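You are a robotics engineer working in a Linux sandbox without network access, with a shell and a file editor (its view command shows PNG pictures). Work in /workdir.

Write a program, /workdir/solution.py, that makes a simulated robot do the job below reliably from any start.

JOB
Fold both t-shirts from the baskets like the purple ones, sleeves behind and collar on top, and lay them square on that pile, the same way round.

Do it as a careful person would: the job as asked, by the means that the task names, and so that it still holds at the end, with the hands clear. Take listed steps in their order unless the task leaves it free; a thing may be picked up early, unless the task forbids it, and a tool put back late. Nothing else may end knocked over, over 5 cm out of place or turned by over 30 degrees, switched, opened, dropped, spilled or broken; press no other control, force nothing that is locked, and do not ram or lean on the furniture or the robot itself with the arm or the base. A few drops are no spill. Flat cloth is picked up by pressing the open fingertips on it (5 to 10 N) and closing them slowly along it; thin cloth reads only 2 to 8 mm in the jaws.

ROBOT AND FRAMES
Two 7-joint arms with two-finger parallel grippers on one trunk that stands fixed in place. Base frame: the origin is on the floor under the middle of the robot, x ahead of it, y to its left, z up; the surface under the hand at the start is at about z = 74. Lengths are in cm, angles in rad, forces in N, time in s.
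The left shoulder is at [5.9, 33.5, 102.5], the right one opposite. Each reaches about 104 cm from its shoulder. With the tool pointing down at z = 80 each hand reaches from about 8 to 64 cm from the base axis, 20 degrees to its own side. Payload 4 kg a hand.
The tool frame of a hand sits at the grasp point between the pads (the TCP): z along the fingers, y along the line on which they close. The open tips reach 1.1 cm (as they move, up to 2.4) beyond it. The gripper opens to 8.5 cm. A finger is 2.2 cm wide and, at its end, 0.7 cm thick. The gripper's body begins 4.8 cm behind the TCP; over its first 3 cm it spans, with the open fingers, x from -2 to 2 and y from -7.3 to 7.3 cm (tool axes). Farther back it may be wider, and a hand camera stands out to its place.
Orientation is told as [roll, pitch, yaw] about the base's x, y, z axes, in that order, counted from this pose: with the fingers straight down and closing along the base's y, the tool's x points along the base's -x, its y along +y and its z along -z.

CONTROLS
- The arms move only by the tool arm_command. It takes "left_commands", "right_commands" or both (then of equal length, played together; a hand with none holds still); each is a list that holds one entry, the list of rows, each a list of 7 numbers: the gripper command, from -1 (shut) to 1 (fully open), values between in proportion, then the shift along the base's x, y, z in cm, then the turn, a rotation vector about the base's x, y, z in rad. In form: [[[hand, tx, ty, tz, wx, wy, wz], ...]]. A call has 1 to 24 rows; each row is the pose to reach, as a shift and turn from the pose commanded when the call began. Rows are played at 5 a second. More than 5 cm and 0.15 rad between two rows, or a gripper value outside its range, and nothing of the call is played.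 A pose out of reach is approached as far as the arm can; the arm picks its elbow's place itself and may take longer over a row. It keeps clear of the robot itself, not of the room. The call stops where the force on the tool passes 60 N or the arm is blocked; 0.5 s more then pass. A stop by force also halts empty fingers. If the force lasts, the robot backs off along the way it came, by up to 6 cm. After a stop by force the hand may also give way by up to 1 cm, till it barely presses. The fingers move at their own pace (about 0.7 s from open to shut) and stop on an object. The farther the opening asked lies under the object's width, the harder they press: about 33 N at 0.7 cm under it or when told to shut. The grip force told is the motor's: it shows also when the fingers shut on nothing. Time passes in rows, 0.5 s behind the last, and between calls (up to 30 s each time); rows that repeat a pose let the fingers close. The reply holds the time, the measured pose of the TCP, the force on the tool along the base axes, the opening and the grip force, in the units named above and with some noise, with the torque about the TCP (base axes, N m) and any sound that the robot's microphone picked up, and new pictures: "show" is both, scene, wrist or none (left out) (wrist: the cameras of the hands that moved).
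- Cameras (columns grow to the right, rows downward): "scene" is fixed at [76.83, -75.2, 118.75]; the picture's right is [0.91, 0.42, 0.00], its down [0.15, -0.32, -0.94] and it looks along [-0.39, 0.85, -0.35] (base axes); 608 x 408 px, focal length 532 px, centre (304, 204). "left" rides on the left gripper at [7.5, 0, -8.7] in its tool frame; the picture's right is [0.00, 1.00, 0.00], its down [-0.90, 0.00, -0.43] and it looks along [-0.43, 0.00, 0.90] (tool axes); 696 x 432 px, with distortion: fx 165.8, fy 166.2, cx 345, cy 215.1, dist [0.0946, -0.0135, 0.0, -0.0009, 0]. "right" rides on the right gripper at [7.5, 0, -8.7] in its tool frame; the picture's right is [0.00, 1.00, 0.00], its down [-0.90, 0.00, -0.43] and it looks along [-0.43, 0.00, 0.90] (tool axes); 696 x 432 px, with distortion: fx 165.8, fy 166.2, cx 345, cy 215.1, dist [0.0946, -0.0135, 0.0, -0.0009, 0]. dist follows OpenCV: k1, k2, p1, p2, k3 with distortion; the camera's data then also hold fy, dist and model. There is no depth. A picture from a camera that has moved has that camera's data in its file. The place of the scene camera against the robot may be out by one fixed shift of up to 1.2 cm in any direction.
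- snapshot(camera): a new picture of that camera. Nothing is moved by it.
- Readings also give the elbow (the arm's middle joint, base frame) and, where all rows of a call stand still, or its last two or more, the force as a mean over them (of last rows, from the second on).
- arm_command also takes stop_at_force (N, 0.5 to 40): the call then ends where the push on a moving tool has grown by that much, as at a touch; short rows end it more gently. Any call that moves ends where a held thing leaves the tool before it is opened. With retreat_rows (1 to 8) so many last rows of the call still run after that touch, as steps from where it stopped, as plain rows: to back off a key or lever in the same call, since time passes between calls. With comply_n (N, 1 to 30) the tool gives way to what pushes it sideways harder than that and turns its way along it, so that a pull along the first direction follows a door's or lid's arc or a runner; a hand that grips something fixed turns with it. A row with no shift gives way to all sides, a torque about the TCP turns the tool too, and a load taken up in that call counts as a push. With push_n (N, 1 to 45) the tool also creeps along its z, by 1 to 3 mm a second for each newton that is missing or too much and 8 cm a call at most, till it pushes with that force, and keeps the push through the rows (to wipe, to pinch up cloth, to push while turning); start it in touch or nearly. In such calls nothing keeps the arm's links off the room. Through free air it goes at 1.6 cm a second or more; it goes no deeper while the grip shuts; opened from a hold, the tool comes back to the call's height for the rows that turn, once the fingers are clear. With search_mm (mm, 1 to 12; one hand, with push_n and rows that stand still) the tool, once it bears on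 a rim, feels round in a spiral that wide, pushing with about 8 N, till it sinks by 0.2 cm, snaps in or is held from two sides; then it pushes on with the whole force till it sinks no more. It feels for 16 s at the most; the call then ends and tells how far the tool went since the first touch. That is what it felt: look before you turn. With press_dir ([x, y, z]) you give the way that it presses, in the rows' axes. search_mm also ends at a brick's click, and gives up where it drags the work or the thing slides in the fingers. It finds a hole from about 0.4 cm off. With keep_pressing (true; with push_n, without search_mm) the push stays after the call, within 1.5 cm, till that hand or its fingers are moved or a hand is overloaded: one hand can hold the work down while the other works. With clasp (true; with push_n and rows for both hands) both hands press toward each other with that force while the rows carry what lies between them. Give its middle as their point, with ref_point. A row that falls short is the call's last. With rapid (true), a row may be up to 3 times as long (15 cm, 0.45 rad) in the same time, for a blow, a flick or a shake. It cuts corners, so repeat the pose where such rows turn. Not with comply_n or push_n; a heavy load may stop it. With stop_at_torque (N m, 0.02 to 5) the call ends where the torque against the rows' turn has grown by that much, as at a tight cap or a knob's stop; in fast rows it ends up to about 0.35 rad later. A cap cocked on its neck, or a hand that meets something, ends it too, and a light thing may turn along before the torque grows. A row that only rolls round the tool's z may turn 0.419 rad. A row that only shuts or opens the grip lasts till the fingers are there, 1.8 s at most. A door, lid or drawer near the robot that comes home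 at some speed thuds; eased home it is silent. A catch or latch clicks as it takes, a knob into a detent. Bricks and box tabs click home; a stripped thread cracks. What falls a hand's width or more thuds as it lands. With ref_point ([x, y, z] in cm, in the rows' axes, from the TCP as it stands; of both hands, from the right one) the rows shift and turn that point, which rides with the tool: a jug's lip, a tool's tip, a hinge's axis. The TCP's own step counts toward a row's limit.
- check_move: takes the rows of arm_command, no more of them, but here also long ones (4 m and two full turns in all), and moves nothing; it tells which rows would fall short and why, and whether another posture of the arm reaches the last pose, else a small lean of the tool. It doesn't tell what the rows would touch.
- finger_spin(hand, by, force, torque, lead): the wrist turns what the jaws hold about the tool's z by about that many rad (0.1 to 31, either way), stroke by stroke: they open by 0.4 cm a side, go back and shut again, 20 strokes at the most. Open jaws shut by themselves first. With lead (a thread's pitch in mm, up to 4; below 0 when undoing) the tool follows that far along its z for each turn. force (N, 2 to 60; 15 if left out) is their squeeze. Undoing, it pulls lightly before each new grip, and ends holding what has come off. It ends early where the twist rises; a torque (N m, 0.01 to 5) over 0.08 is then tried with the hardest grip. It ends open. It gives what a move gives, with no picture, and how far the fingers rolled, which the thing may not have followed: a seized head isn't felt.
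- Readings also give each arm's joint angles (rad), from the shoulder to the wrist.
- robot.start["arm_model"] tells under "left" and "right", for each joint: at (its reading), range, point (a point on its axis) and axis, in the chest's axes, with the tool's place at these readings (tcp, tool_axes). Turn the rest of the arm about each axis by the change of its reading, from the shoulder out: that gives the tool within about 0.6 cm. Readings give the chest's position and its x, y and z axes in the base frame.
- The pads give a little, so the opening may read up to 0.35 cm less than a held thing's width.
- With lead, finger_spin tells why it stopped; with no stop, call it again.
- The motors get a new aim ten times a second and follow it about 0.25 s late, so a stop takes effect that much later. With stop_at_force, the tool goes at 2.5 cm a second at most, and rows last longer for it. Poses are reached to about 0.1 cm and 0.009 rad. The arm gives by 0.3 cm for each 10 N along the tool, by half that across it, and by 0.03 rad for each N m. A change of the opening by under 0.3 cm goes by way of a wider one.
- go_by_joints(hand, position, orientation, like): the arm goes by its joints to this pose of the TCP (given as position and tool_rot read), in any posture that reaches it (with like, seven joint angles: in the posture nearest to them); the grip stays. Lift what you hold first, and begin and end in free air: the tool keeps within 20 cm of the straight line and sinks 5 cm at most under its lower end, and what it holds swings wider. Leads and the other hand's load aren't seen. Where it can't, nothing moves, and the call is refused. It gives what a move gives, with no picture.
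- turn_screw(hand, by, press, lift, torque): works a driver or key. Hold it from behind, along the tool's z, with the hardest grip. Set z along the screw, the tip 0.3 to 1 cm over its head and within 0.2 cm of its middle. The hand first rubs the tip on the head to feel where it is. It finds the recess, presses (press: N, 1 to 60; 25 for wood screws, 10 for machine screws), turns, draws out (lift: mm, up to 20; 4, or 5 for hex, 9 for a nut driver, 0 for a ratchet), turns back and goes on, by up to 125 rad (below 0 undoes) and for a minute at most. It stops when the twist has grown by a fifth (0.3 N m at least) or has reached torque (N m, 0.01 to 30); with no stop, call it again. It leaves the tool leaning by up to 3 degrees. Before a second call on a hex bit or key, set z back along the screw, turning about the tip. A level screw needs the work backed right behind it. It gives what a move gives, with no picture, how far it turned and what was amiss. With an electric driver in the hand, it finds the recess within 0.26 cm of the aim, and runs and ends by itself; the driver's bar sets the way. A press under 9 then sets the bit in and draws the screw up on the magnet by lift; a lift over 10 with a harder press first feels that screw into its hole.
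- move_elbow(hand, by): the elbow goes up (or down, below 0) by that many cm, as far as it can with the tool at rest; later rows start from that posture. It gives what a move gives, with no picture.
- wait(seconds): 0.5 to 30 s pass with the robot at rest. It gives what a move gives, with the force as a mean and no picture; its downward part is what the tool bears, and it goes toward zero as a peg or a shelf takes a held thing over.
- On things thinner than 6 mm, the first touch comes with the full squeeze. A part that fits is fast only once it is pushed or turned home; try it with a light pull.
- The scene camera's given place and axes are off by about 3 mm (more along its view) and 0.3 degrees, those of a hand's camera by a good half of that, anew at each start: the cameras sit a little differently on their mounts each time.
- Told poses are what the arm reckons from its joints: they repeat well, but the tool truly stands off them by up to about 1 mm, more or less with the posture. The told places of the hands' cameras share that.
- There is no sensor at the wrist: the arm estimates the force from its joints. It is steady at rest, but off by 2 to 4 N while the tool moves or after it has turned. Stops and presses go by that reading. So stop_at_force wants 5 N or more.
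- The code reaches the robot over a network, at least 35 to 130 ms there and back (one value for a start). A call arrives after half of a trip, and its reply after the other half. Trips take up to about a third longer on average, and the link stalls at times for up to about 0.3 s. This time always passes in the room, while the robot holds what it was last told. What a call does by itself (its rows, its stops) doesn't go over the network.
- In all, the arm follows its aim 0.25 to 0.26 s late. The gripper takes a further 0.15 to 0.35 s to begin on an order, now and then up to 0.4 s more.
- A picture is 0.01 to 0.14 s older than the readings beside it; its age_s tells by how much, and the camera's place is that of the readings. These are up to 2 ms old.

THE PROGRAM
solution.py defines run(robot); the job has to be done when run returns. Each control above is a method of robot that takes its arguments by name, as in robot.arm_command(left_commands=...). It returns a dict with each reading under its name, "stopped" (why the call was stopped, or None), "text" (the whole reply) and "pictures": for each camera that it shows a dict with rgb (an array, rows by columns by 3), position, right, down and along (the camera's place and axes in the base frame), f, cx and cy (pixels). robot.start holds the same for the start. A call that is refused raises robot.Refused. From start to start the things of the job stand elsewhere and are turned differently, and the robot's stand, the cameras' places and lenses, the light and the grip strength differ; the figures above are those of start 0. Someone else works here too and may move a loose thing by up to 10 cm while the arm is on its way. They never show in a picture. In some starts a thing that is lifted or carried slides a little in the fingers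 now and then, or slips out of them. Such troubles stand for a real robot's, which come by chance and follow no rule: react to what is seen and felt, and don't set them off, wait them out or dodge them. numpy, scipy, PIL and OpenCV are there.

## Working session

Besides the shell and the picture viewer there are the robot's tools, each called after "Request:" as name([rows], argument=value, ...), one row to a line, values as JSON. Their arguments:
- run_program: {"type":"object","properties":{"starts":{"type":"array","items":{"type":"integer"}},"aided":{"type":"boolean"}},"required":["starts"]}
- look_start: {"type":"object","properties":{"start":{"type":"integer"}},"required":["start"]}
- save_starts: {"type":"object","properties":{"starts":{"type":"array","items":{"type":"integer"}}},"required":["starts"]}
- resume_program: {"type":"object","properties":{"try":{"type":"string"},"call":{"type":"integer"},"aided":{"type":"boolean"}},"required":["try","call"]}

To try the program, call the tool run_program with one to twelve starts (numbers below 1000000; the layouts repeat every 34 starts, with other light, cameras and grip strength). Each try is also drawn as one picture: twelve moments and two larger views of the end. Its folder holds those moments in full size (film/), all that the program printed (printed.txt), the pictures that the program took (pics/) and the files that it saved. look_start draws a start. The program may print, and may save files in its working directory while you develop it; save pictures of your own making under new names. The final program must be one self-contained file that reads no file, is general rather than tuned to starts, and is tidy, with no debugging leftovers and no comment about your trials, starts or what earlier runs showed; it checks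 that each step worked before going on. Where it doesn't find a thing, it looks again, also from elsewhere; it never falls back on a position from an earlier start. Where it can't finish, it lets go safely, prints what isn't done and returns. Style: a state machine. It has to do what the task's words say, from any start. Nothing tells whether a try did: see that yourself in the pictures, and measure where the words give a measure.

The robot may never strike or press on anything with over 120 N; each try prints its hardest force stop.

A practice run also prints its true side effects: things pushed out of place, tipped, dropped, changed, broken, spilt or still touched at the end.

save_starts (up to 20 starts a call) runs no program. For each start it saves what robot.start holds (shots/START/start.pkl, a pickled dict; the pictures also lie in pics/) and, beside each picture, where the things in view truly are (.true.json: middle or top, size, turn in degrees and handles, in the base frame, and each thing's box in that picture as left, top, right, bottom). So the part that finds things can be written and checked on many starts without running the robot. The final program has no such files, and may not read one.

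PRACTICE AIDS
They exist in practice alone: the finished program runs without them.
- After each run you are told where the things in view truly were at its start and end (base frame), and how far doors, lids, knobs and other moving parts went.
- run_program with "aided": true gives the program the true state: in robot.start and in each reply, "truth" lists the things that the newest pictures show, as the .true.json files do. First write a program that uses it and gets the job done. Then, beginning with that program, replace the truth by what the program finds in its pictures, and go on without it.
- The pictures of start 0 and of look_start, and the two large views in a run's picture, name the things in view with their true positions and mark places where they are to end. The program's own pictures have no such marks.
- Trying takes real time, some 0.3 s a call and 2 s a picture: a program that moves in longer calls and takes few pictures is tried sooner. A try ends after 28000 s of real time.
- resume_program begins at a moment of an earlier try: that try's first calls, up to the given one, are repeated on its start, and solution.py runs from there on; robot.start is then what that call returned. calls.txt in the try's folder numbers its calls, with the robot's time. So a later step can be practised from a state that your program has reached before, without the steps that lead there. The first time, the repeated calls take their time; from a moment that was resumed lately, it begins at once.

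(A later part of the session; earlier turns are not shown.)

View /workdir/view/a.jpg

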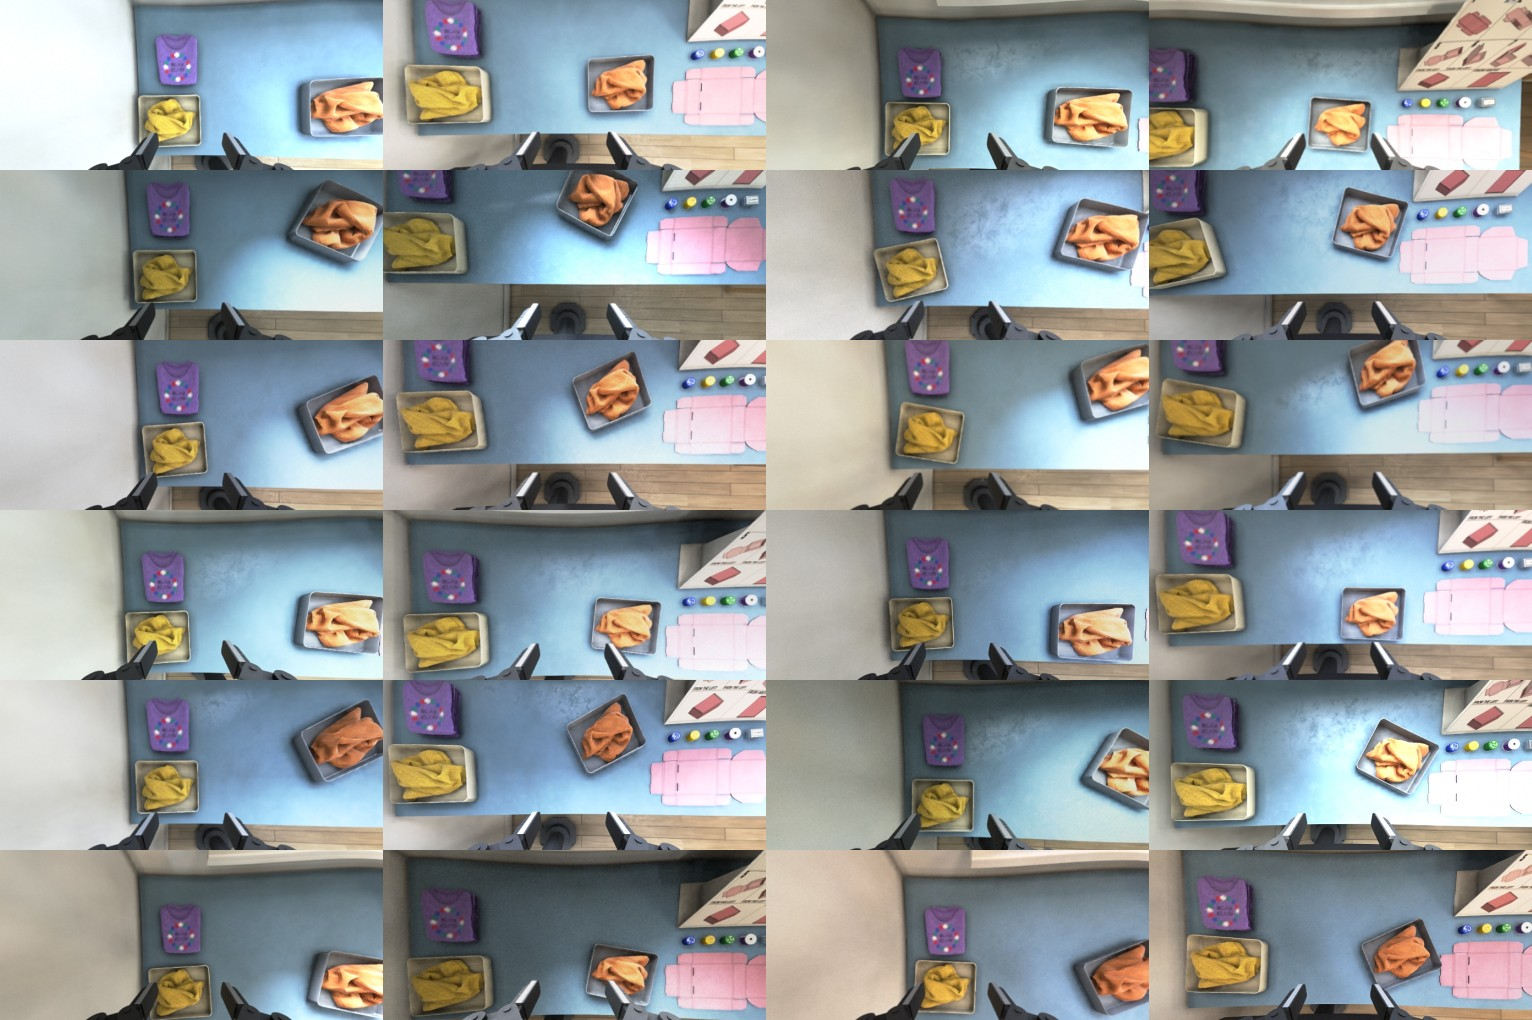

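```bash
cd /workdir; ls; ls dev runs | head -100; cat dev/core.py
```

```text
dev
pics
runs
shots
solution.py
start0
view
dev:
base.py
cam.py
core.py
devhook.py
e1.py
e2.py
e3.py
e4.py
e5.py
e6.py
e7.py
exp.py
lay.py
lay2.pkl
layouts.pkl
mk.sh
mock.py
mont.py
montage.py
stages.py
tr.py

runs:
002_start1
004_start4
005_start4
006_start4
007_start106
007_start38
007_start4
007_start72
008_start106
008_start140
008_start174
008_start208
008_start242
008_start38
008_start4
008_start72
009_start106
009_start140
009_start174
009_start38
009_start4
009_start72
010_start106
010_start140
010_start174
010_start38
010_start4
010_start72
011_start72
012_start345
012_start355
012_start357
012_start359
012_start360
012_start361
012_start362
012_start364
012_start365
012_start369
012_start371
012_start373
013_start344
013_start348
import numpy as np
import cv2
from scipy.spatial.transform import Rotation

HANDS = ("left", "right")
SIDE = {"left": 1.0, "right": -1.0}
TABLE = 74.0
OPEN = 8.5
TIP = 2.4
UPPER_ARM, FOREARM, HAND = 42.1, 31.4, 33.4
DOWN = np.diag([1.0, -1.0, -1.0])
TOLD_ZERO = np.diag([-1.0, 1.0, -1.0])


def vec(*values):
    return np.array(values, float)


def unit(v):
    return np.asarray(v, float) / max(np.linalg.norm(v), 1e-9)


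def heading(v):
    return float(np.degrees(np.arctan2(v[1], v[0])))


def towards(degrees):
    return vec(np.cos(np.radians(degrees)), np.sin(np.radians(degrees)))


def wrap(degrees, period=360.0):
    return (degrees + period / 2) % period - period / 2


def turn_matrix(degrees):
    return Rotation.from_rotvec(np.radians(degrees)).as_matrix()


def pose(xy, z, yaw=0.0, width=0.0, tilt=(0.0, 0.0)):
    return vec(xy[0], xy[1], z, tilt[0], tilt[1], yaw, width)


def changed(q, dx=0.0, dy=0.0, dz=0.0, z=None, width=None):
    q = q + vec(dx, dy, dz, 0, 0, 0, 0)
    q[2] = q[2] if z is None else z
    q[6] = q[6] if width is None else width
    return q


def tool_axes(q):
    return turn_matrix([q[4], -q[3], 0]) @ turn_matrix([0, 0, q[5]]) @ DOWN


def finger_axis(q):
    tilt = np.radians(np.hypot(q[3], q[4]))
    return vec(*(np.sin(tilt) * unit(q[3:5])), -np.cos(tilt))


def tool_point(q):
    return q[:3] - TIP * finger_axis(q)


class Trouble(Exception):
    pass


class Arms:
    def __init__(self, robot):
        self.robot, start = robot, robot.start
        self.shoulder, self.at = {}, {}
        for hand in HANDS:
            self.shoulder[hand] = vec(*start["arm_model"][hand]["point"][1]) + start["chest position"]
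            yaw = self.bearing(hand, start[hand + "_position"]) - SIDE[hand] * np.degrees(start[hand + "_joint angles"][6])
            self.at[hand] = pose((0, 0), 0, yaw, start[hand + "_gripper_width"])
        self.read(start)

    def bearing(self, hand, point):
        return heading(np.asarray(point)[:2] - self.shoulder[hand][:2])

    def read(self, reply):
        self.reply = reply
        for hand in HANDS:
            axes = Rotation.from_euler("xyz", reply[hand + "_tool_rot"]).as_matrix() @ TOLD_ZERO
            along, old = axes[:, 2], self.at[hand]
            tilt = unit(along[:2]) * np.degrees(np.arctan2(np.hypot(*along[:2]), -along[2]))
            yaw = heading((turn_matrix([tilt[1], -tilt[0], 0]).T @ axes)[:, 0])
            tip = reply[hand + "_position"] + TIP * along
            self.at[hand] = pose(tip, tip[2], old[5] + wrap(yaw - old[5]), old[6], tilt)

    def strain(self, hand, q):
        along = finger_axis(q)
        wrist = q[:3] - HAND * along - self.shoulder[hand]
        span, out = np.linalg.norm(wrist), np.hypot(*wrist[:2])
        cosine = (span ** 2 + FOREARM ** 2 - UPPER_ARM ** 2) / (2 * span * FOREARM)
        slope = np.arctan2(wrist[2], out) - np.arccos(np.clip(cosine, -1, 1))
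        bend = np.arccos(np.clip(vec(*(np.cos(slope) * unit(wrist[:2])), np.sin(slope)) @ along, -1, 1))
        return max(0.0, span - 69.0) + max(0.0, 34.0 - span) + max(0.0, 14.0 - out) + 30 * max(0.0, bend - 1.85)

    def reach(self, hand, q):
        outward = towards(self.bearing(hand, q))
        options = [q + vec(0, 0, 0, *(outward * extra), 0, 0) for extra in range(0, 100, 2)]
        options += [q * vec(1, 1, 1, share, share, 1, 1) for share in np.arange(0.9, -0.01, -0.1)]
        options.sort(key=lambda option: np.linalg.norm(option[3:5] - q[3:5]))
        return min(options, key=lambda option: round(self.strain(hand, option), 1))

    def pinch_pose(self, hand, xy, z, yaws, width, lean=0.0):
        """Jaws level, closing across one of the yaws; leaning or turning only as far as reach demands."""
        bearing, best = self.bearing(hand, xy), None
        for wanted in np.atleast_1d(yaws):
            wanted = bearing + wrap(wanted - bearing)
            for twist in (0, 10, -10, 20, -20, 30, -30, 45, -45, 60, -60, 75, -75, 90, -90):
                yaw = wanted + twist
                for extra in (*range(0, 60, 3), -5, -10, -15, -20):
                    q = pose(xy, z, yaw, width, towards(yaw) * (lean + extra))
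                    cost = abs(extra) + 0.8 * abs(twist) + 0.05 * abs(yaw - bearing) + 50 * self.strain(hand, q)
                    cost += 1000 * (abs(yaw - bearing) > 150 or not -25 <= lean + extra <= 58)
                    if best is None or cost < best[0]:
                        best = cost, q
        return best[1]

    def move(self, paths, step=4.2, rows=1, **options):
        paths = {hand: np.atleast_2d(path) for hand, path in paths.items()}
        ahead = [{hand: paths[hand][k] for hand in paths} for k in range(min(map(len, paths.values())))]
        while ahead:
            plan, here = [], self.at
            for k, there in enumerate(ahead):
                count = max(rows, *(self.rows_between(here[hand], there[hand], step) for hand in paths))
                plan += [(k + (i == count), {hand: here[hand] + (there[hand] - here[hand]) * i / count for hand in paths})
                         for i in range(1, count + 1)]
                here = there
            done, last = plan[:24][-1]
            commands = {hand + "_commands": [[self.row(self.at[hand], row[hand]) for _, row in plan[:24]]] for hand in paths}
            reply = self.robot.arm_command(**commands, **(options if len(plan) <= 24 else {k: v for k, v in options.items() if k != "show"}) | ({} if "show" in options and len(plan) <= 24 else {"show": "none"}))
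            self.at.update({hand: last[hand].copy() for hand in paths})
            self.read(reply)
            miss = max(np.linalg.norm(self.at[hand][:3] - last[hand][:3]) for hand in paths)
            if reply["stopped"] or miss > (6.0 if "push_n" in options else 1.5):
                raise Trouble(reply["stopped"] or "a pose was out of reach " + str([l[:200] for l in reply['text'].split('\n') if 'short' in l][:2]))
            ahead = ahead[done:]

    @staticmethod
    def rows_between(a, b, step):
        axes = [tool_axes(a + (b - a) * k / 6) for k in range(7)]
        swing = 6 * max(Rotation.from_matrix(q @ p.T).magnitude() for p, q in zip(axes, axes[1:]))
        return int(np.ceil(max(np.linalg.norm(b[:3] - a[:3]) / step, swing / 0.14)))

    @staticmethod
    def row(origin, q):
        turn = Rotation.from_matrix(tool_axes(q) @ tool_axes(origin).T).as_rotvec()
        grip = np.clip(2 * q[6] / OPEN - 1, -1, 1)
        return [float(v) for v in (grip, *(tool_point(q) - tool_point(origin)), *turn)]

    def picture(self, camera):
        return self.robot.snapshot(camera=camera)["pictures"][camera]
```

```bash
cd /workdir/dev; cat devhook.py lay.py mk.sh mock.py stages.py mont.py cam.py
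```

```text
import os, time, traceback, pickle
START=int(os.getcwd().split('start')[-1].split('_')[0]) if 'start' in os.getcwd() else -1
MOCK='mock' in os.getcwd()
T0=time.time()
def print(*a):
    with open('log.txt','a') as f: f.write(' '.join(map(str,a))+'\n')
class Spy:
    def __init__(s,r):
        s.r=r; s.start=r.start; s.Refused=r.Refused; s.truth={}; s.n=0; s.last=r.start; s.keep(r.start)
    def keep(s,rep):
        if 'left_position' in rep: s.last=rep
        for t in rep.get('truth',[]) or []:
            nm=t['name']
            if 'purple' in nm: nm='pile%d'%(t['centre'][2]>76)
            s.truth[nm]=t
        return rep
    def __getattr__(s,k):
        f=getattr(s.r,k)
        def g(*a,**kw):
            s.n+=1; return s.keep(f(*a,**kw))
        return g
    def log(s,tag):
        r=s.last; o=f"[{tag}] #{s.n} t={r.get('time')} real={time.time()-T0:.0f}"
        for h in HANDS: o+=f" | {np.round(r[h+'_position'],1).tolist()} Fz{r[h+'_ft_force'][2]} w{r[h+'_gripper_width']}"
        print(o)
LAYOUT={0: {'cb': (53.7, 53.1, -90.0), 'gb': (62.2, -15.6, -104.0), 'pile': (84.5, 49.5), 'x0': 39.0}, 1: {'cb': (58.1, 41.5, -93.0), 'gb': (70.5, -26.8, -100.0), 'pile': (84.5, 39.5), 'x0': 39.0}, 2: {'cb': (60.1, 34.1, -101.0), 'gb': (60.1, -37.5, -82.0), 'pile': (89.5, 34.5), 'x0': 44.0}, 3: {'cb': (60.5, 36.5, -92.0), 'gb': (68.7, -34.6, -105), 'pile': (89.5, 34.5), 'x0': 44.0}, 4: {'cb': (39.6, 34.6, -95.0), 'gb': (49.6, -31.3, -102.0), 'pile': (69.5, 34.5), 'x0': 24.0}, 5: {'cb': (51.4, 38.2, -89.0), 'gb': (56.6, -35.5, -89.0), 'pile': (79.5, 34.5), 'x0': 34.0}, 6: {'cb': (59.3, 62.0, -87.0), 'gb': (68.5, -5.9, -84.0), 'pile': (89.5, 59.5), 'x0': 44.0}, 7: {'cb': (38.8, 71.0, -90.0), 'gb': (35.8, 6.9, -88.0), 'pile': (64.5, 64.5), 'x0': 19.0}, 8: {'cb': (60.3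, 64.1, -90), 'gb': (71.6, -5.2, -92), 'pile': (84.5, 64.5), 'x0': 39.0}, 9: {'cb': (59.0, 33.0, -90.0), 'gb': (69.2, -34.5, -121.0), 'pile': (84.5, 29.5), 'x0': 39.0}, 10: {'cb': (61.4, 48.6, -79.0), 'gb': (60.7, -16.8, -77.0), 'pile': (89.5, 49.5), 'x0': 44.0}, 11: {'cb': (43.5, 36.1, -90.0), 'gb': (56.9, -31.3, -69), 'pile': (69.5, 34.5), 'x0': 24.0}, 12: {'cb': (44.2, 51.6, -98.0), 'gb': (49.9, -18.6, -89.0), 'pile': (74.5, 49.5), 'x0': 29.0}, 13: {'cb': (56.8, 60.9, -96.0), 'gb': (66.1, -9.9, -83.0), 'pile': (84.5, 59.5), 'x0': 39.0}, 14: {'cb': (56.4, 42.3, -89.0), 'gb': (72.2, -25.1, -110.0), 'pile': (84.5, 39.5), 'x0': 39.0}, 15: {'cb': (39.0, 70.8, -91.0), 'gb': (44.2, -2.1, -94.0), 'pile': (64.5, 69.5), 'x0': 19.0}, 16: {'cb': (51.0, 59.7, -84.0), 'gb': (60.3, -4.8, -98.0), 'pile': (79.5, 59.5), 'x0': 34.0}, 17: {'cb': (59.8, 56.5, -89.0), 'gb': (81.2, -15.6, -116), 'pile': (89.5, 54.5), 'x0': 44.0}, 18: {'cb': (65.3, 51.8, -94.0), 'gb': (85.7, -25.7, -87), 'pile': (89.5, 49.5), 'x0': 44.0}, 19: {'cb': (56.1, 60.9, -77.0), 'gb': (69.9, -19.7, -106), 'pile': (84.5, 59.5), 'x0': 39.0}, 20: {'cb': (56.8, 41.3, -85.0), 'gb': (70.2, -30.2, -69), 'pile': (84.5, 39.5), 'x0': 39.0}, 21: {'cb': (60.5, 44.5, -99.0), 'gb': (80.2, -33.9, -74), 'pile': (89.5, 44.5), 'x0': 44.0}, 22: {'cb': (41.9, 37.0, -87.0), 'gb': (48.6, -40.4, -96.0), 'pile': (69.5, 34.5), 'x0': 24.0}, 23: {'cb': (38.6, 36.3, -86.0), 'gb': (41.5, -32.2, -95.0), 'pile': (69.5, 34.5), 'x0': 24.0}, 24: {'cb': (52.0, 47.9, -87.0), 'gb': (48.3, -25.6, -92.0), 'pile': (79.5, 44.5), 'x0': 34.0}, 25: {'cb': (56.9, 40.4, -89.0), 'gb': (74.7, -33.0, -63), 'pile': (84.5, 39.5), 'x0': 39.0}, 26: {'cb': (53.0, 63.3, -85.0), 'gb': (53.6, -5.1, -102.0), 'pile': (79.5, 64.5), 'x0': 34.0}, 27: {'cb': (60.5, 34.2, -102.0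), 'gb': (82.0, -38.9, -118), 'pile': (89.5, 34.5), 'x0': 44.0}, 28: {'cb': (52.5, 35.5, -94.0), 'gb': (56.6, -28.3, -111.0), 'pile': (79.5, 34.5), 'x0': 34.0}, 29: {'cb': (44.8, 40.1, -90.0), 'gb': (60.0, -38.7, -118), 'pile': (74.5, 39.5), 'x0': 29.0}, 30: {'cb': (36.9, 78.6, -81.0), 'gb': (40.2, 9.9, -90.0), 'pile': (59.5, 79.5), 'x0': 14.0}, 31: {'cb': (40.0, 35.1, -86.0), 'gb': (44.3, -38.6, -101.0), 'pile': (69.5, 34.5), 'x0': 24.0}, 32: {'cb': (58.9, 55.4, -94.0), 'gb': (72.3, -16.8, -76), 'pile': (89.5, 54.5), 'x0': 44.0}, 33: {'cb': (43.2, 34.9, -93.0), 'gb': (47.7, -40.6, -67.0), 'pile': (69.5, 34.5), 'x0': 24.0}}
#!/bin/bash
cd /workdir/dev; cat core.py devhook.py lay.py "$@" > /workdir/solution.py
"""Kinematics-only stand-in for the robot: dry-runs motion code."""
import numpy as np, pickle, json, sys, os, runpy
from scipy.spatial.transform import Rotation as Rot
RT=np.diag([-1.,1.,-1.])
def rv(v):
    a=np.linalg.norm(v)
    if a<1e-12: return np.eye(3)
    k=v/a; K=np.array([[0,-k[2],k[1]],[k[2],0,-k[0]],[-k[1],k[0],0]])
    return np.eye(3)+np.sin(a)*K+(1-np.cos(a))*K@K
class Arm:
    def __init__(s,m,chest):
        s.at=np.array(m['at']); s.pt=np.array(m['point'])+chest; s.ax=np.array(m['axis']); s.ax/=np.linalg.norm(s.ax,axis=1)[:,None]
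        s.rng=np.array(m['range']); s.tcp=np.array(m['tcp'])+chest; s.R=Rot.from_matrix(np.array(m['tool_axes']).T).as_matrix(); s.j=s.at.copy()
    def fk(s,j):
        R=np.eye(3); t=np.zeros(3); P=[]; Z=[]
        for i in range(7):
            P.append(R@s.pt[i]+t); Z.append(R@s.ax[i]); Q=rv(s.ax[i]*(j[i]-s.at[i]))
            t=t+R@(s.pt[i]-Q@s.pt[i]); R=R@Q
        return R@s.tcp+t,R@s.R,np.array(P),np.array(Z)
    def ik(s,p,R,j=None,its=30,pull=0.03):
        j=s.j.copy() if j is None else j.copy()
        for it in range(its):
            c,M,P,Z=s.fk(j); e=np.r_[p-c,30*Rot.from_matrix(R@M.T).as_rotvec()]
            if it>1 and np.linalg.norm(e)<0.02: break
            J=np.vstack([np.cross(Z,c-P).T,30*Z.T]); Ji=J.T@np.linalg.inv(J@J.T+0.5*np.eye(6))
            d=Ji@e
            if it<2: d+=(np.eye(7)-Ji@J)@(-pull*np.array([0,0,1,0,1,0,0])*j)
            d*=min(1,0.3/max(np.abs(d).max(),1e-9)); j=np.clip(j+d,s.rng[:,0],s.rng[:,1])
        c,M,P,Z=s.fk(j)
        return j,np.linalg.norm(p-c),Rot.from_matrix(R@M.T).magnitude()
class Refused(Exception): pass
def segd(a,b,c,d):
    t=np.linspace(0,1,9)[:,None]; X=a+(b-a)*t; Y=c+(d-c)*t
    return np.linalg.norm(X[:,None]-Y[None],axis=2).min()
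class Mock:
    Refused=Refused
    def __init__(s,n):
        s.start=pickle.load(open(f'/workdir/shots/{n%34}/start.pkl','rb')); th={}
        for c in ('scene','right','left'):
            for t in json.load(open(f'/workdir/shots/{n%34}/pics/000_{c}.true.json'))['things']: th[t['name']]=t
        s.th=th; s.start['truth']=list(th.values())
        s.arm={h:Arm(s.start['arm_model'][h],np.array(s.start['chest position'])) for h in ('left','right')}
        s.g={'left':1,'right':1}; s.t=0; s.warn=set(); s.wall=pickle.load(open('/workdir/dev/layouts.pkl','rb'))[n%34]['pile'][1]+17; s.n=0
    def reply(s,stopped=None,text=''):
        r={'time':round(s.t,1),'stopped':stopped,'text':text,'pictures':s.start['pictures'],'truth':s.start['truth']}
        for h,a in s.arm.items():
            p,R,P,Z=a.fk(a.j)
            r.update({h+'_position':p.round(2).tolist(),h+'_tool_rot':Rot.from_matrix(R@RT.T).as_euler('xyz').round(3).tolist(),h+'_ft_force':[0,0,0],
              h+'_gripper_width':round(max(0.4,4.25*(1+s.g[h])),2),h+'_finger_force':20 if s.g[h]<-0.9 else 0,h+'_elbow':P[3].round(1).tolist(),h+'_joint angles':a.j.round(3).tolist()})
        return r
    def segs(s,h):
        p,R,P,Z=s.arm[h].fk(s.arm[h].j)
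        return [(P[1],P[3],5),(P[3],P[5],4.7),(P[5],p-12*R[:,2],4.7),(p-12*R[:,2],p-2*R[:,2],3.5),(p+R@[7.5,0,-8.7],p+R@[5,0,-12],2.2)]
    def check(s):
        L,Rr=s.segs('left'),s.segs('right')
        d=min(segd(a,b,c,e)-r-q for a,b,r in L for c,e,q in Rr)
        if d<2: s.warn.add(f'call {s.n}: arms close')
        if max(max(a[1],b[1])+r for a,b,r in L)>s.wall+3: s.warn.add(f'call {s.n}: wall')
        for S in (L,Rr):
            if min(min(a[2],b[2])-r for a,b,r in S[:3]+S[4:])<75: s.warn.add(f'call {s.n}: table')
    def arm_command(s,left_commands=None,right_commands=None,**kw):
        s.n+=1; C={h:np.array(c[0]) for h,c in (('left',left_commands),('right',right_commands)) if c}; B={}
        k=3 if kw.get('rapid') else 1
        for h,c in C.items():
            if not 1<=len(c)<=24: raise Refused('rows')
            prev=np.zeros(7)
            for r in c:
                if np.linalg.norm(r[1:4]-prev[1:4])>5*k or Rot.from_matrix(rv(r[4:])@rv(prev[4:]).T).magnitude()>0.15*k or abs(r[0])>1: raise Refused('step')
                prev=r
            B[h]=s.arm[h].fk(s.arm[h].j)[:2]
        for i in range(len(c)):
            s.t+=0.2
            for h,c in C.items():
                a=s.arm[h]; a.j,e,w=a.ik(B[h][0]+c[i,1:4],rv(c[i,4:])@B[h][1]); s.g[h]=c[i,0]
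                if e>0.5 or w>0.03:
                    s.warn.add(f'call {s.n}: {h} short by {e:.1f} {w:.2f} j={a.j.round(2)}'); return s.reply(text='short by')
            s.check()
        s.t+=0.55
        return s.reply()
    def snapshot(s,camera): return s.reply()
    def wait(s,seconds): s.t+=seconds; return s.reply()
if __name__=='__main__':
    for n in map(int,sys.argv[1:]):
        d=f'/tmp/mock_start{n}'; os.makedirs(d,exist_ok=True); os.chdir(d)
        if os.path.exists('log.txt'): os.remove('log.txt')
        m=Mock(n)
        try: runpy.run_path('/workdir/solution.py')['run'](m)
        except Exception as e:
            import traceback; print(''.join(traceback.format_exc().splitlines(True)[-7:]))
        print(n,'t',round(m.t),'calls',m.n,sorted(m.warn))
import sys,glob,cv2,numpy as np,os
# usage: stages.py run size tags(comma) [starts]
run,S,tags=sys.argv[1],int(sys.argv[2]),sys.argv[3].split(','); sel=sys.argv[4:]
ds=[f'/workdir/runs/{run}_start{s}' for s in sel] or sorted(glob.glob(f'/workdir/runs/{run}_start*'))
cols=[]
for d in ds:
    col=[]
    for t in tags:
        f=f'{d}/o_{t}.png'; im=cv2.resize(cv2.imread(f),(S,S),interpolation=cv2.INTER_AREA) if os.path.exists(f) else np.zeros((S,S,3),np.uint8)
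        cv2.putText(im,d.split('start')[-1]+' '+t,(2,11),0,0.4,(0,0,255),1); col.append(im)
    cols.append(np.hstack(col))
cv2.imwrite('/workdir/view/a.jpg',np.vstack(cols),[cv2.IMWRITE_JPEG_QUALITY,92])
import sys, cv2, numpy as np
# usage: mont.py out cols scale files...
out,cols,sc=sys.argv[1],int(sys.argv[2]),float(sys.argv[3]); fs=sys.argv[4:]
ims=[]
for f in fs:
    im=cv2.imread(f); im=cv2.resize(im,None,fx=sc,fy=sc,interpolation=cv2.INTER_AREA if sc<1 else cv2.INTER_CUBIC)
    cv2.putText(im,f.split('/')[-1][:-4],(3,14),0,0.5,(0,0,255),1); ims.append(im)
H=max(i.shape[0] for i in ims); W=max(i.shape[1] for i in ims)
ims=[cv2.copyMakeBorder(i,0,H-i.shape[0],0,W-i.shape[1],0) for i in ims]
while len(ims)%cols: ims.append(np.zeros_like(ims[0]))
cv2.imwrite(out,np.vstack([np.hstack(ims[i:i+cols]) for i in range(0,len(ims),cols)]),[cv2.IMWRITE_JPEG_QUALITY,90])
import numpy as np, cv2, json, pickle
def project(p, P):
    d=np.asarray(P,float)-np.asarray(p['position'])
    x=d@np.asarray(p['right']); y=d@np.asarray(p['down']); z=d@np.asarray(p['along'])
    ok=z>0.5
    z=np.where(ok,z,1.0)
    x=x/z; y=y/z
    if 'dist' in p:
        k1,k2,p1,p2,k3=p['dist']
        r2=x*x+y*y
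        ok=ok&(r2<5.5)
        g=1+k1*r2+k2*r2*r2+k3*r2**3
        x,y=x*g+2*p1*x*y+p2*(r2+2*x*x), y*g+p1*(r2+2*y*y)+2*p2*x*y
    u=p['f']*x+p['cx']; v=p.get('fy',p['f'])*y+p['cy']
    return np.stack([np.where(ok,u,-1),np.where(ok,v,-1)],-1)
def ortho(p,x0,x1,y0,y1,res=0.2,z=74.0,grid=True):
    # up = +x, left = +y
    xs=np.arange(x1,x0,-res); ys=np.arange(y1,y0,-res)
    X,Y=np.meshgrid(xs,ys,indexing='ij')
    uv=project(p,np.stack([X,Y,np.full_like(X,z)],-1)).astype(np.float32)
    im=cv2.remap(p['rgb'],uv[...,0],uv[...,1],cv2.INTER_CUBIC)
    if grid:
        im=im.copy()
        for x in range(int(np.ceil(x0/10))*10,int(x1)+1,10):
            r=int(round((x1-x)/res)); cv2.putText(im,str(x),(0,r+4),0,0.4,(255,0,0),1)
            for y in range(int(np.ceil(y0/10))*10,int(y1)+1,10):
                c=int(round((y1-y)/res)); cv2.drawMarker(im,(c,r),(255,0,0),cv2.MARKER_CROSS,5,1)
        for y in range(int(np.ceil(y0/10))*10,int(y1)+1,10):
            c=int(round((y1-y)/res)); cv2.putText(im,str(y),(c-8,10),0,0.4,(255,0,0),1)
    return im
def loadpic(path):
    p=json.load(open(path[:-4]+'.json')); p['rgb']=cv2.imread(path)[:,:,::-1].copy(); return p
def save(path,im): cv2.imwrite(path,im[:,:,::-1],[cv2.IMWRITE_JPEG_QUALITY,90] if path.endswith('jpg') else [])
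```

```bash
cd /workdir/dev; cat e6.py
```

```text
CELL=0.25
GRIPPER=np.array([(20,432),(145,295),(195,282),(228,268),(262,226),(298,226),(298,270),(276,312),(345,305)])
GM=np.zeros((432,696),np.uint8); cv2.fillPoly(GM,[np.vstack([GRIPPER,(GRIPPER*[-1,1]+[690,0])[::-1]])],1)
def project(p,P):
    d=P-np.asarray(p['position']); z=d@np.asarray(p['along']); ok=z>0.5; z=np.where(ok,z,1)
    x=d@np.asarray(p['right'])/z; y=d@np.asarray(p['down'])/z
    k1,k2,p1,p2,k3=p['dist']; r2=x*x+y*y; ok&=r2<4.5; g=1+k1*r2+k2*r2*r2+k3*r2**3
    x,y=x*g+2*p1*x*y+p2*(r2+2*x*x), y*g+p1*(r2+2*y*y)+2*p2*x*y
    return np.where(ok,p['f']*x+p['cx'],-9).astype(np.float32),np.where(ok,p['fy']*y+p['cy'],-9).astype(np.float32)
def sil(pics,c,z,tag,R=32):
    X,Y=np.meshgrid(c[0]+R-CELL*np.arange(int(2*R/CELL)),c[1]+R-CELL*np.arange(int(2*R/CELL)),indexing='ij'); P=np.stack([X,Y,np.full_like(X,z)],-1)
    m=np.ones(X.shape,bool); seen=np.zeros(X.shape,bool); out=np.zeros(X.shape+(3,),np.uint8)
    for p in pics[::-1]:
        u,v=project(p,P); im=cv2.remap(p['rgb'],u,v,cv2.INTER_CUBIC); ok=cv2.remap(1-GM,u,v,cv2.INTER_NEAREST)>0
        h=cv2.cvtColor(cv2.GaussianBlur(im,(0,0),0.8),cv2.COLOR_RGB2HSV)
        m&=~ok|((h[...,0]>=17)&(h[...,0]<=34)&(h[...,1]>112)); seen|=ok; out[ok]=im[ok]
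    m=cv2.morphologyEx((m&seen).astype(np.uint8),cv2.MORPH_OPEN,np.ones((3,3),np.uint8))
    cv2.imwrite(f'o_{tag}.png',out[:,:,::-1]); pickle.dump((c,R,z),open(f'o_{tag}.pkl','wb'))
    cs=cv2.findContours(m,cv2.RETR_EXTERNAL,cv2.CHAIN_APPROX_NONE)[0]
    if not cs or MOCK: return None
    k=max(cs,key=cv2.contourArea)[:,0]
    return np.stack([c[0]+R-CELL*k[:,1],c[1]+R-CELL*k[:,0]],1)
class Exp:
    def __init__(s,robot,V):
        s.r=Spy(robot); s.a=Arms(s.r); s.V=V
        s.lay=LAYOUT[START%34]
    def R(s,h,*a,**k): return s.a.reach(h,pose(*a,**k))
    def rise(s,z=100):
        s.a.move({h:s.a.reach(h,changed(s.a.at[h],z=max(z,s.a.at[h][2]))) for h in HANDS})
    def look(s,tag,c=None,z=74.5):
        a=s.a; x,y=(s.hx,s.yc) if c is None else (c[0]-20,c[1])
        Q={h:s.R(h,(x+8,y+SIDE[h]*15),105,0,OPEN,(20,0)) for h in HANDS}
        up={h:a.reach(h,changed(a.at[h],z=max(a.at[h][2],88))) for h in HANDS}
        a.move({h:[up[h],Q[h]] for h in HANDS},show='wrist'); s.r.log(tag)
        T=s.T=s.r.truth.get('yellow t-shirt'); print('    oc',T['own_corners'],'neck',T['neck'],'open',T['lies_open'],'top',T['top_z'])
        s.S=sil([a.reply['pictures'][h] for h in HANDS],(x+20,y),z,tag)
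    def pinch(s,Q,park=None):
        a=s.a
        lift={h:1.1*np.sin(np.radians(np.hypot(*q[3:5]))) for h,q in Q.items()}
        P={h:[changed(q,dz=12),changed(q,dz=1.0+lift[h])] for h,q in Q.items()}
        if park:
            for h,q in park.items(): P[h]=[q,q]
        a.move(P)
        a.move({h:a.at[h] for h in Q},rows=3,push_n=7,press_dir=[0,0,-1])
        a.move({h:changed(a.at[h],width=0) for h in Q},push_n=7,press_dir=[0,0,-1]); s.r.log('pinch')
    def release(s,hs,w=3.5,mode=None):
        a=s.a; mode=mode or s.V['rel']
        if mode=='press':
            a.move({h:changed(a.at[h],z=TABLE+0.6+1.1*np.sin(np.radians(np.hypot(*a.at[h][3:5])))) for h in hs},step=1.5)
        a.move({h:[changed(a.at[h],width=w)]*3+[changed(a.at[h],width=w,dz=1.5),changed(a.at[h],width=w,dz=8)] for h in hs})
    def park(s,h): return s.R(h,(max(s.hx,35),s.yc+SIDE[h]*38 if h=='right' else s.yc+30),103,0,OPEN)
    def arc(s,h,d,way,lean,zend=1.6,n=6):
        q=s.a.at[h]; out=[]
        for k in range(1,n+1):
            t=np.pi*k/n; p=q[:2]+way*d*(1-np.cos(t))/2
            out.append(s.a.reach(h,pose(p,TABLE+zend*k/n+0.4*(1-k/n)+0.36*d*np.sin(t),q[5],0,q[3:5]-way*lean*k/n)))
        return out
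    def run(s):
        a,V,L=s.a,s.V,s.lay; print(V)
        a.move({h:s.R(h,(max(a.at[h][0],40),a.at[h][1]-(8 if h=='left' else 10)),107,0,OPEN,(25,0)) for h in HANDS},show='wrist'); s.r.log('survey')
        pickle.dump(s.r.truth,open('truth0.pkl','wb'))
        s.yc=(L['cb'][1]+L['gb'][1])/2; s.hx=max(L['cb'][0]-12,30); yc,hx=s.yc,s.hx
        T=s.r.truth['yellow t-shirt']; c=vec(*T['centre'][:2]); g=vec(*T['own_corners'][3][:2])+vec(-1.2,-0.5); o=heading(g-c)
        q=a.pinch_pose('left',g,74.6,[o,o+180] if V['cone']=='flip' else [o],3)
        s.pinch({'left':q},{'right':s.park('right')})
        end=vec(max(hx,38)+32,yc-14); way=towards(-42); top=end-47*way
        y1=q[5]+(wrap(-42-o+90)-90 if V['cone']=='same' else wrap(-42-o+180))
        if y1>120: y1-=360
        a.move({'left':[a.reach('left',changed(q,z=100,width=0)),s.R('left',(max(g[0],42),g[1]),126,q[5]),s.R('left',top,124,y1)]+[s.R('left',top+(end-top)*k/4,123-(123-76)*k/4,y1) for k in range(1,5)]})
        s.release(['left'],mode='plain'); s.look('1cone',c=(end[0]-14,yc))
        oc=np.array(s.T['own_corners'])[:,:2]
        if MOCK: oc=np.array([end,end,top+(-3,-8),end])
        far,near=oc[3],oc[2]
        s.pinch({'left':a.pinch_pose('left',near+unit(far-near)*0.5,TABLE,[-42,138],3),'right':a.pinch_pose('right',far+unit(near-far)*0.8,TABLE,[-42,138],3)})
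        up={h:a.reach(h,changed(a.at[h],dz=16)) for h in HANDS}
        yw={h:-SIDE[h]*60 for h in HANDS}
        a.move({h:[up[h],s.R(h,(max(hx+8,42),yc+SIDE[h]*20.5),114,yw[h]),s.R(h,(hx+1,yc+SIDE[h]*20.5),109,yw[h]),s.R(h,(hx+18,yc+SIDE[h]*20.5),93,yw[h]),s.R(h,(hx+33,yc+SIDE[h]*19),81,yw[h])] for h in HANDS})
        s.release(HANDS,mode='plain'); s.look('2pair')
        oc=np.array(s.T['own_corners'])[:,:2]
        if MOCK: oc=np.array([[hx+2,yc+16],[hx+2,yc-16]])
        C=dict(zip(HANDS,sorted(oc[:2],key=lambda p:-p[1]))); across=unit(C['left']-C['right']); along=vec(across[1],-across[0]); rot=heading(along)
        yw={h:{'y':0,'x':-90*SIDE[h],'d':45*SIDE[h]}[V['hem']] for h in HANDS}
        ins={'y':(1.0,1.0),'x':(1.0,1.2),'d':(1.0,1.0)}[V['hem']]
        s.pinch({h:a.pinch_pose(h,C[h]+along*ins[0]-across*SIDE[h]*ins[1],TABLE,[rot+yw[h]],3) for h in HANDS})
        half=np.linalg.norm(a.at['left'][:2]-a.at['right'][:2])/2+V['tight']; print('half',half)
        W=lambda h,x,z,t=0:s.R(h,(hx+x,yc+SIDE[h]*half),z,yw[h],0,(t,0))
        a.move({h:[W(h,12,90),W(h,26,106),W(h,40,119),W(h,44,117),W(h,33,106.5,20),W(h,20,93.5,20),W(h,8,82,V['t']),W(h,3,77,V['t']),W(h,0.5,75.6,V['t'])] for h in HANDS})
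        s.release(HANDS); s.look('3flat')
        oc=np.array(s.T['own_corners'])[:,:2]; neck=vec(*s.T['neck'][:2])
        if MOCK: oc=np.array([[hx,yc+16],[hx,yc-16]]); neck=vec(hx+38,yc)
        C=dict(zip(HANDS,sorted(oc[:2],key=lambda p:-p[1]))); o=(C['left']+C['right'])/2; along=unit(neck-o); across=vec(-along[1],along[0]); rot=heading(along)
        top=41.0; edge={h:(21,15.75) for h in HANDS}
        if s.S is not None:
            u,v=(s.S-o)@along,(s.S-o)@across; top=u.max()
            edge={h:(np.max(SIDE[h]*v[np.abs(u-(top-12))<1]),np.max(SIDE[h]*v[np.abs(u-3)<1])) for h in HANDS}
        print('top',top,'edge',edge)
        def fold(items):
            Q={}; D={}
            for h,sd,k in items:
                e=edge[sd][k]; Q[h]=a.pinch_pose(h,o+along*((top-12),2.5)[k]+across*SIDE[sd]*(e-1.0),TABLE,[rot],3); D[h]=2*(e-1.0-9.3)-1.5-0.5
            other=[h for h in HANDS if h not in Q]
            s.pinch(Q,{h:s.park(h) for h in other})
            a.move({h:s.arc(h,D[h],-across*SIDE[sd],V['lean']) for h,sd,k in items},step=2.5)
            s.release(list(Q))
        for sd in HANDS:
            ot=HANDS[sd=='left']
            if V['side']=='two': fold([(sd,sd,0),(ot,sd,1)])
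            else:
                for k in ((0,1) if V['side']=='sleeve' else (1,0)): fold([(sd,sd,k)])
            s.look('4'+sd)
        hem=0; mid=0; hw=9.4
        if s.S is not None:
            u,v=(s.S-o)@along,(s.S-o)@across; top=u.max(); vv=v[np.abs(u-4)<1]; mid=(vv.max()+vv.min())/2; hw=(vv.max()-vv.min())/2; hem=np.median(u[(np.abs(v-mid)<7)&(u<8)])
        print('strip',hem,top,mid,hw)
        if V['len']=='x': Q={h:a.pinch_pose(h,o+along*(hem+1.3)+across*(mid+SIDE[h]*7),TABLE,[rot-90*SIDE[h]],3.6,25) for h in HANDS}
        else: Q={h:a.pinch_pose(h,o+along*(hem+1.6)+across*(mid+SIDE[h]*(hw-1.2)),TABLE,[rot],3.6)+vec(0,0,0,0,-SIDE[h]*8,0,0) for h in HANDS}
        s.pinch(Q)
        a.move({h:s.arc(h,2*(top-22.4-hem-1.5)-2.5,along,0,3.0,8) for h in HANDS},step=3)
        s.release(HANDS,mode='plain'); s.look('5len')
        near=18; mid=0; top=41
        if s.S is not None:
            u,v=(s.S-o)@along,(s.S-o)@across; top=u.max(); vv=v[np.abs(u-u.min()-3)<1]; mid=(vv.max()+vv.min())/2; near=np.min(u[np.abs(v-mid)<2]); print('pack',near,top,mid,vv.max()-vv.min())
        w=V['w']; q=a.pinch_pose('left',o+along*(near+w/2-0.6)+across*mid,TABLE+1,[rot-90],w)+vec(0,0,0,8,0,0,0)
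        s.pinch({'left':q},{'right':s.park('right')})
        P=s.r.truth.get('pile1',{'centre':[L['cb'][0]+29,L['pile'][1]]})['centre']; P=vec(*P[:2]); ln=top-near-w/2; e=P-vec(11.45-w/2,0); g=a.at['left'][:2]
        W=lambda p,z,y,t=0:s.R('left',p,z,y,0,(t,0))
        a.move({'left':[W(g+(6,0),84,-90),W(g+(14,0),100,-90),W(g+(12,3),106,-60),W(e+(ln,0),104,90)]},show='both'); s.r.log('hang')
        a.move({'left':[W(e+(ln+1,0),78.2+ln+1,90,30),W(e+(ln/2,0),78.2+ln/2+1.5,90,35),W(e+(2,0),83,90,40),W(e,80.2,90,40)]},step=3)
        q=a.at['left']; a.move({'left':[changed(q,width=3)]*3+[changed(q,width=3,dx=-3,dz=2),changed(q,width=3,dx=-4,dz=10)]})
        a.move({'left':s.R('left',P+(-16,0),106,0,OPEN,(25,0))},show='both'); s.r.log('end')
        T=s.r.truth['yellow t-shirt']; print(T); print(s.r.truth.get('pile1'))
        sil([a.reply['pictures']['left']],P,80,'6end',20)
VAR={22:'same y 0 0 plain two 0 x 4',33:'same x 0 30 plain two 30 y 4',31:'same d 0 0 press two 30 x 6',5:'flip y 0.5 0 press sleeve 0 y 6',24:'same x 0.5 30 press sleeve 30 x 5',29:'flip d 0.5 20 plain sleeve 30 y 5',
     19:'same y 0.5 20 plain hem 30 x 4',21:'flip x 0 30 plain hem 0 y 4',20:'same d 1 0 press hem 30 x 6',25:'same y 1 20 press sleeve 15 y 3',15:'same x 1 30 plain sleeve 15 x 3',17:'flip d 0 0 plain sleeve 0 x 5'}
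def run(robot):
    v=VAR[START%34].split(); V=dict(zip('cone hem tight t rel side lean len w'.split(),[float(x) if x[0].isdigit() else x for x in v]))
    try: Exp(robot,V).run()
    except Exception: print(traceback.format_exc()[-900:])
```

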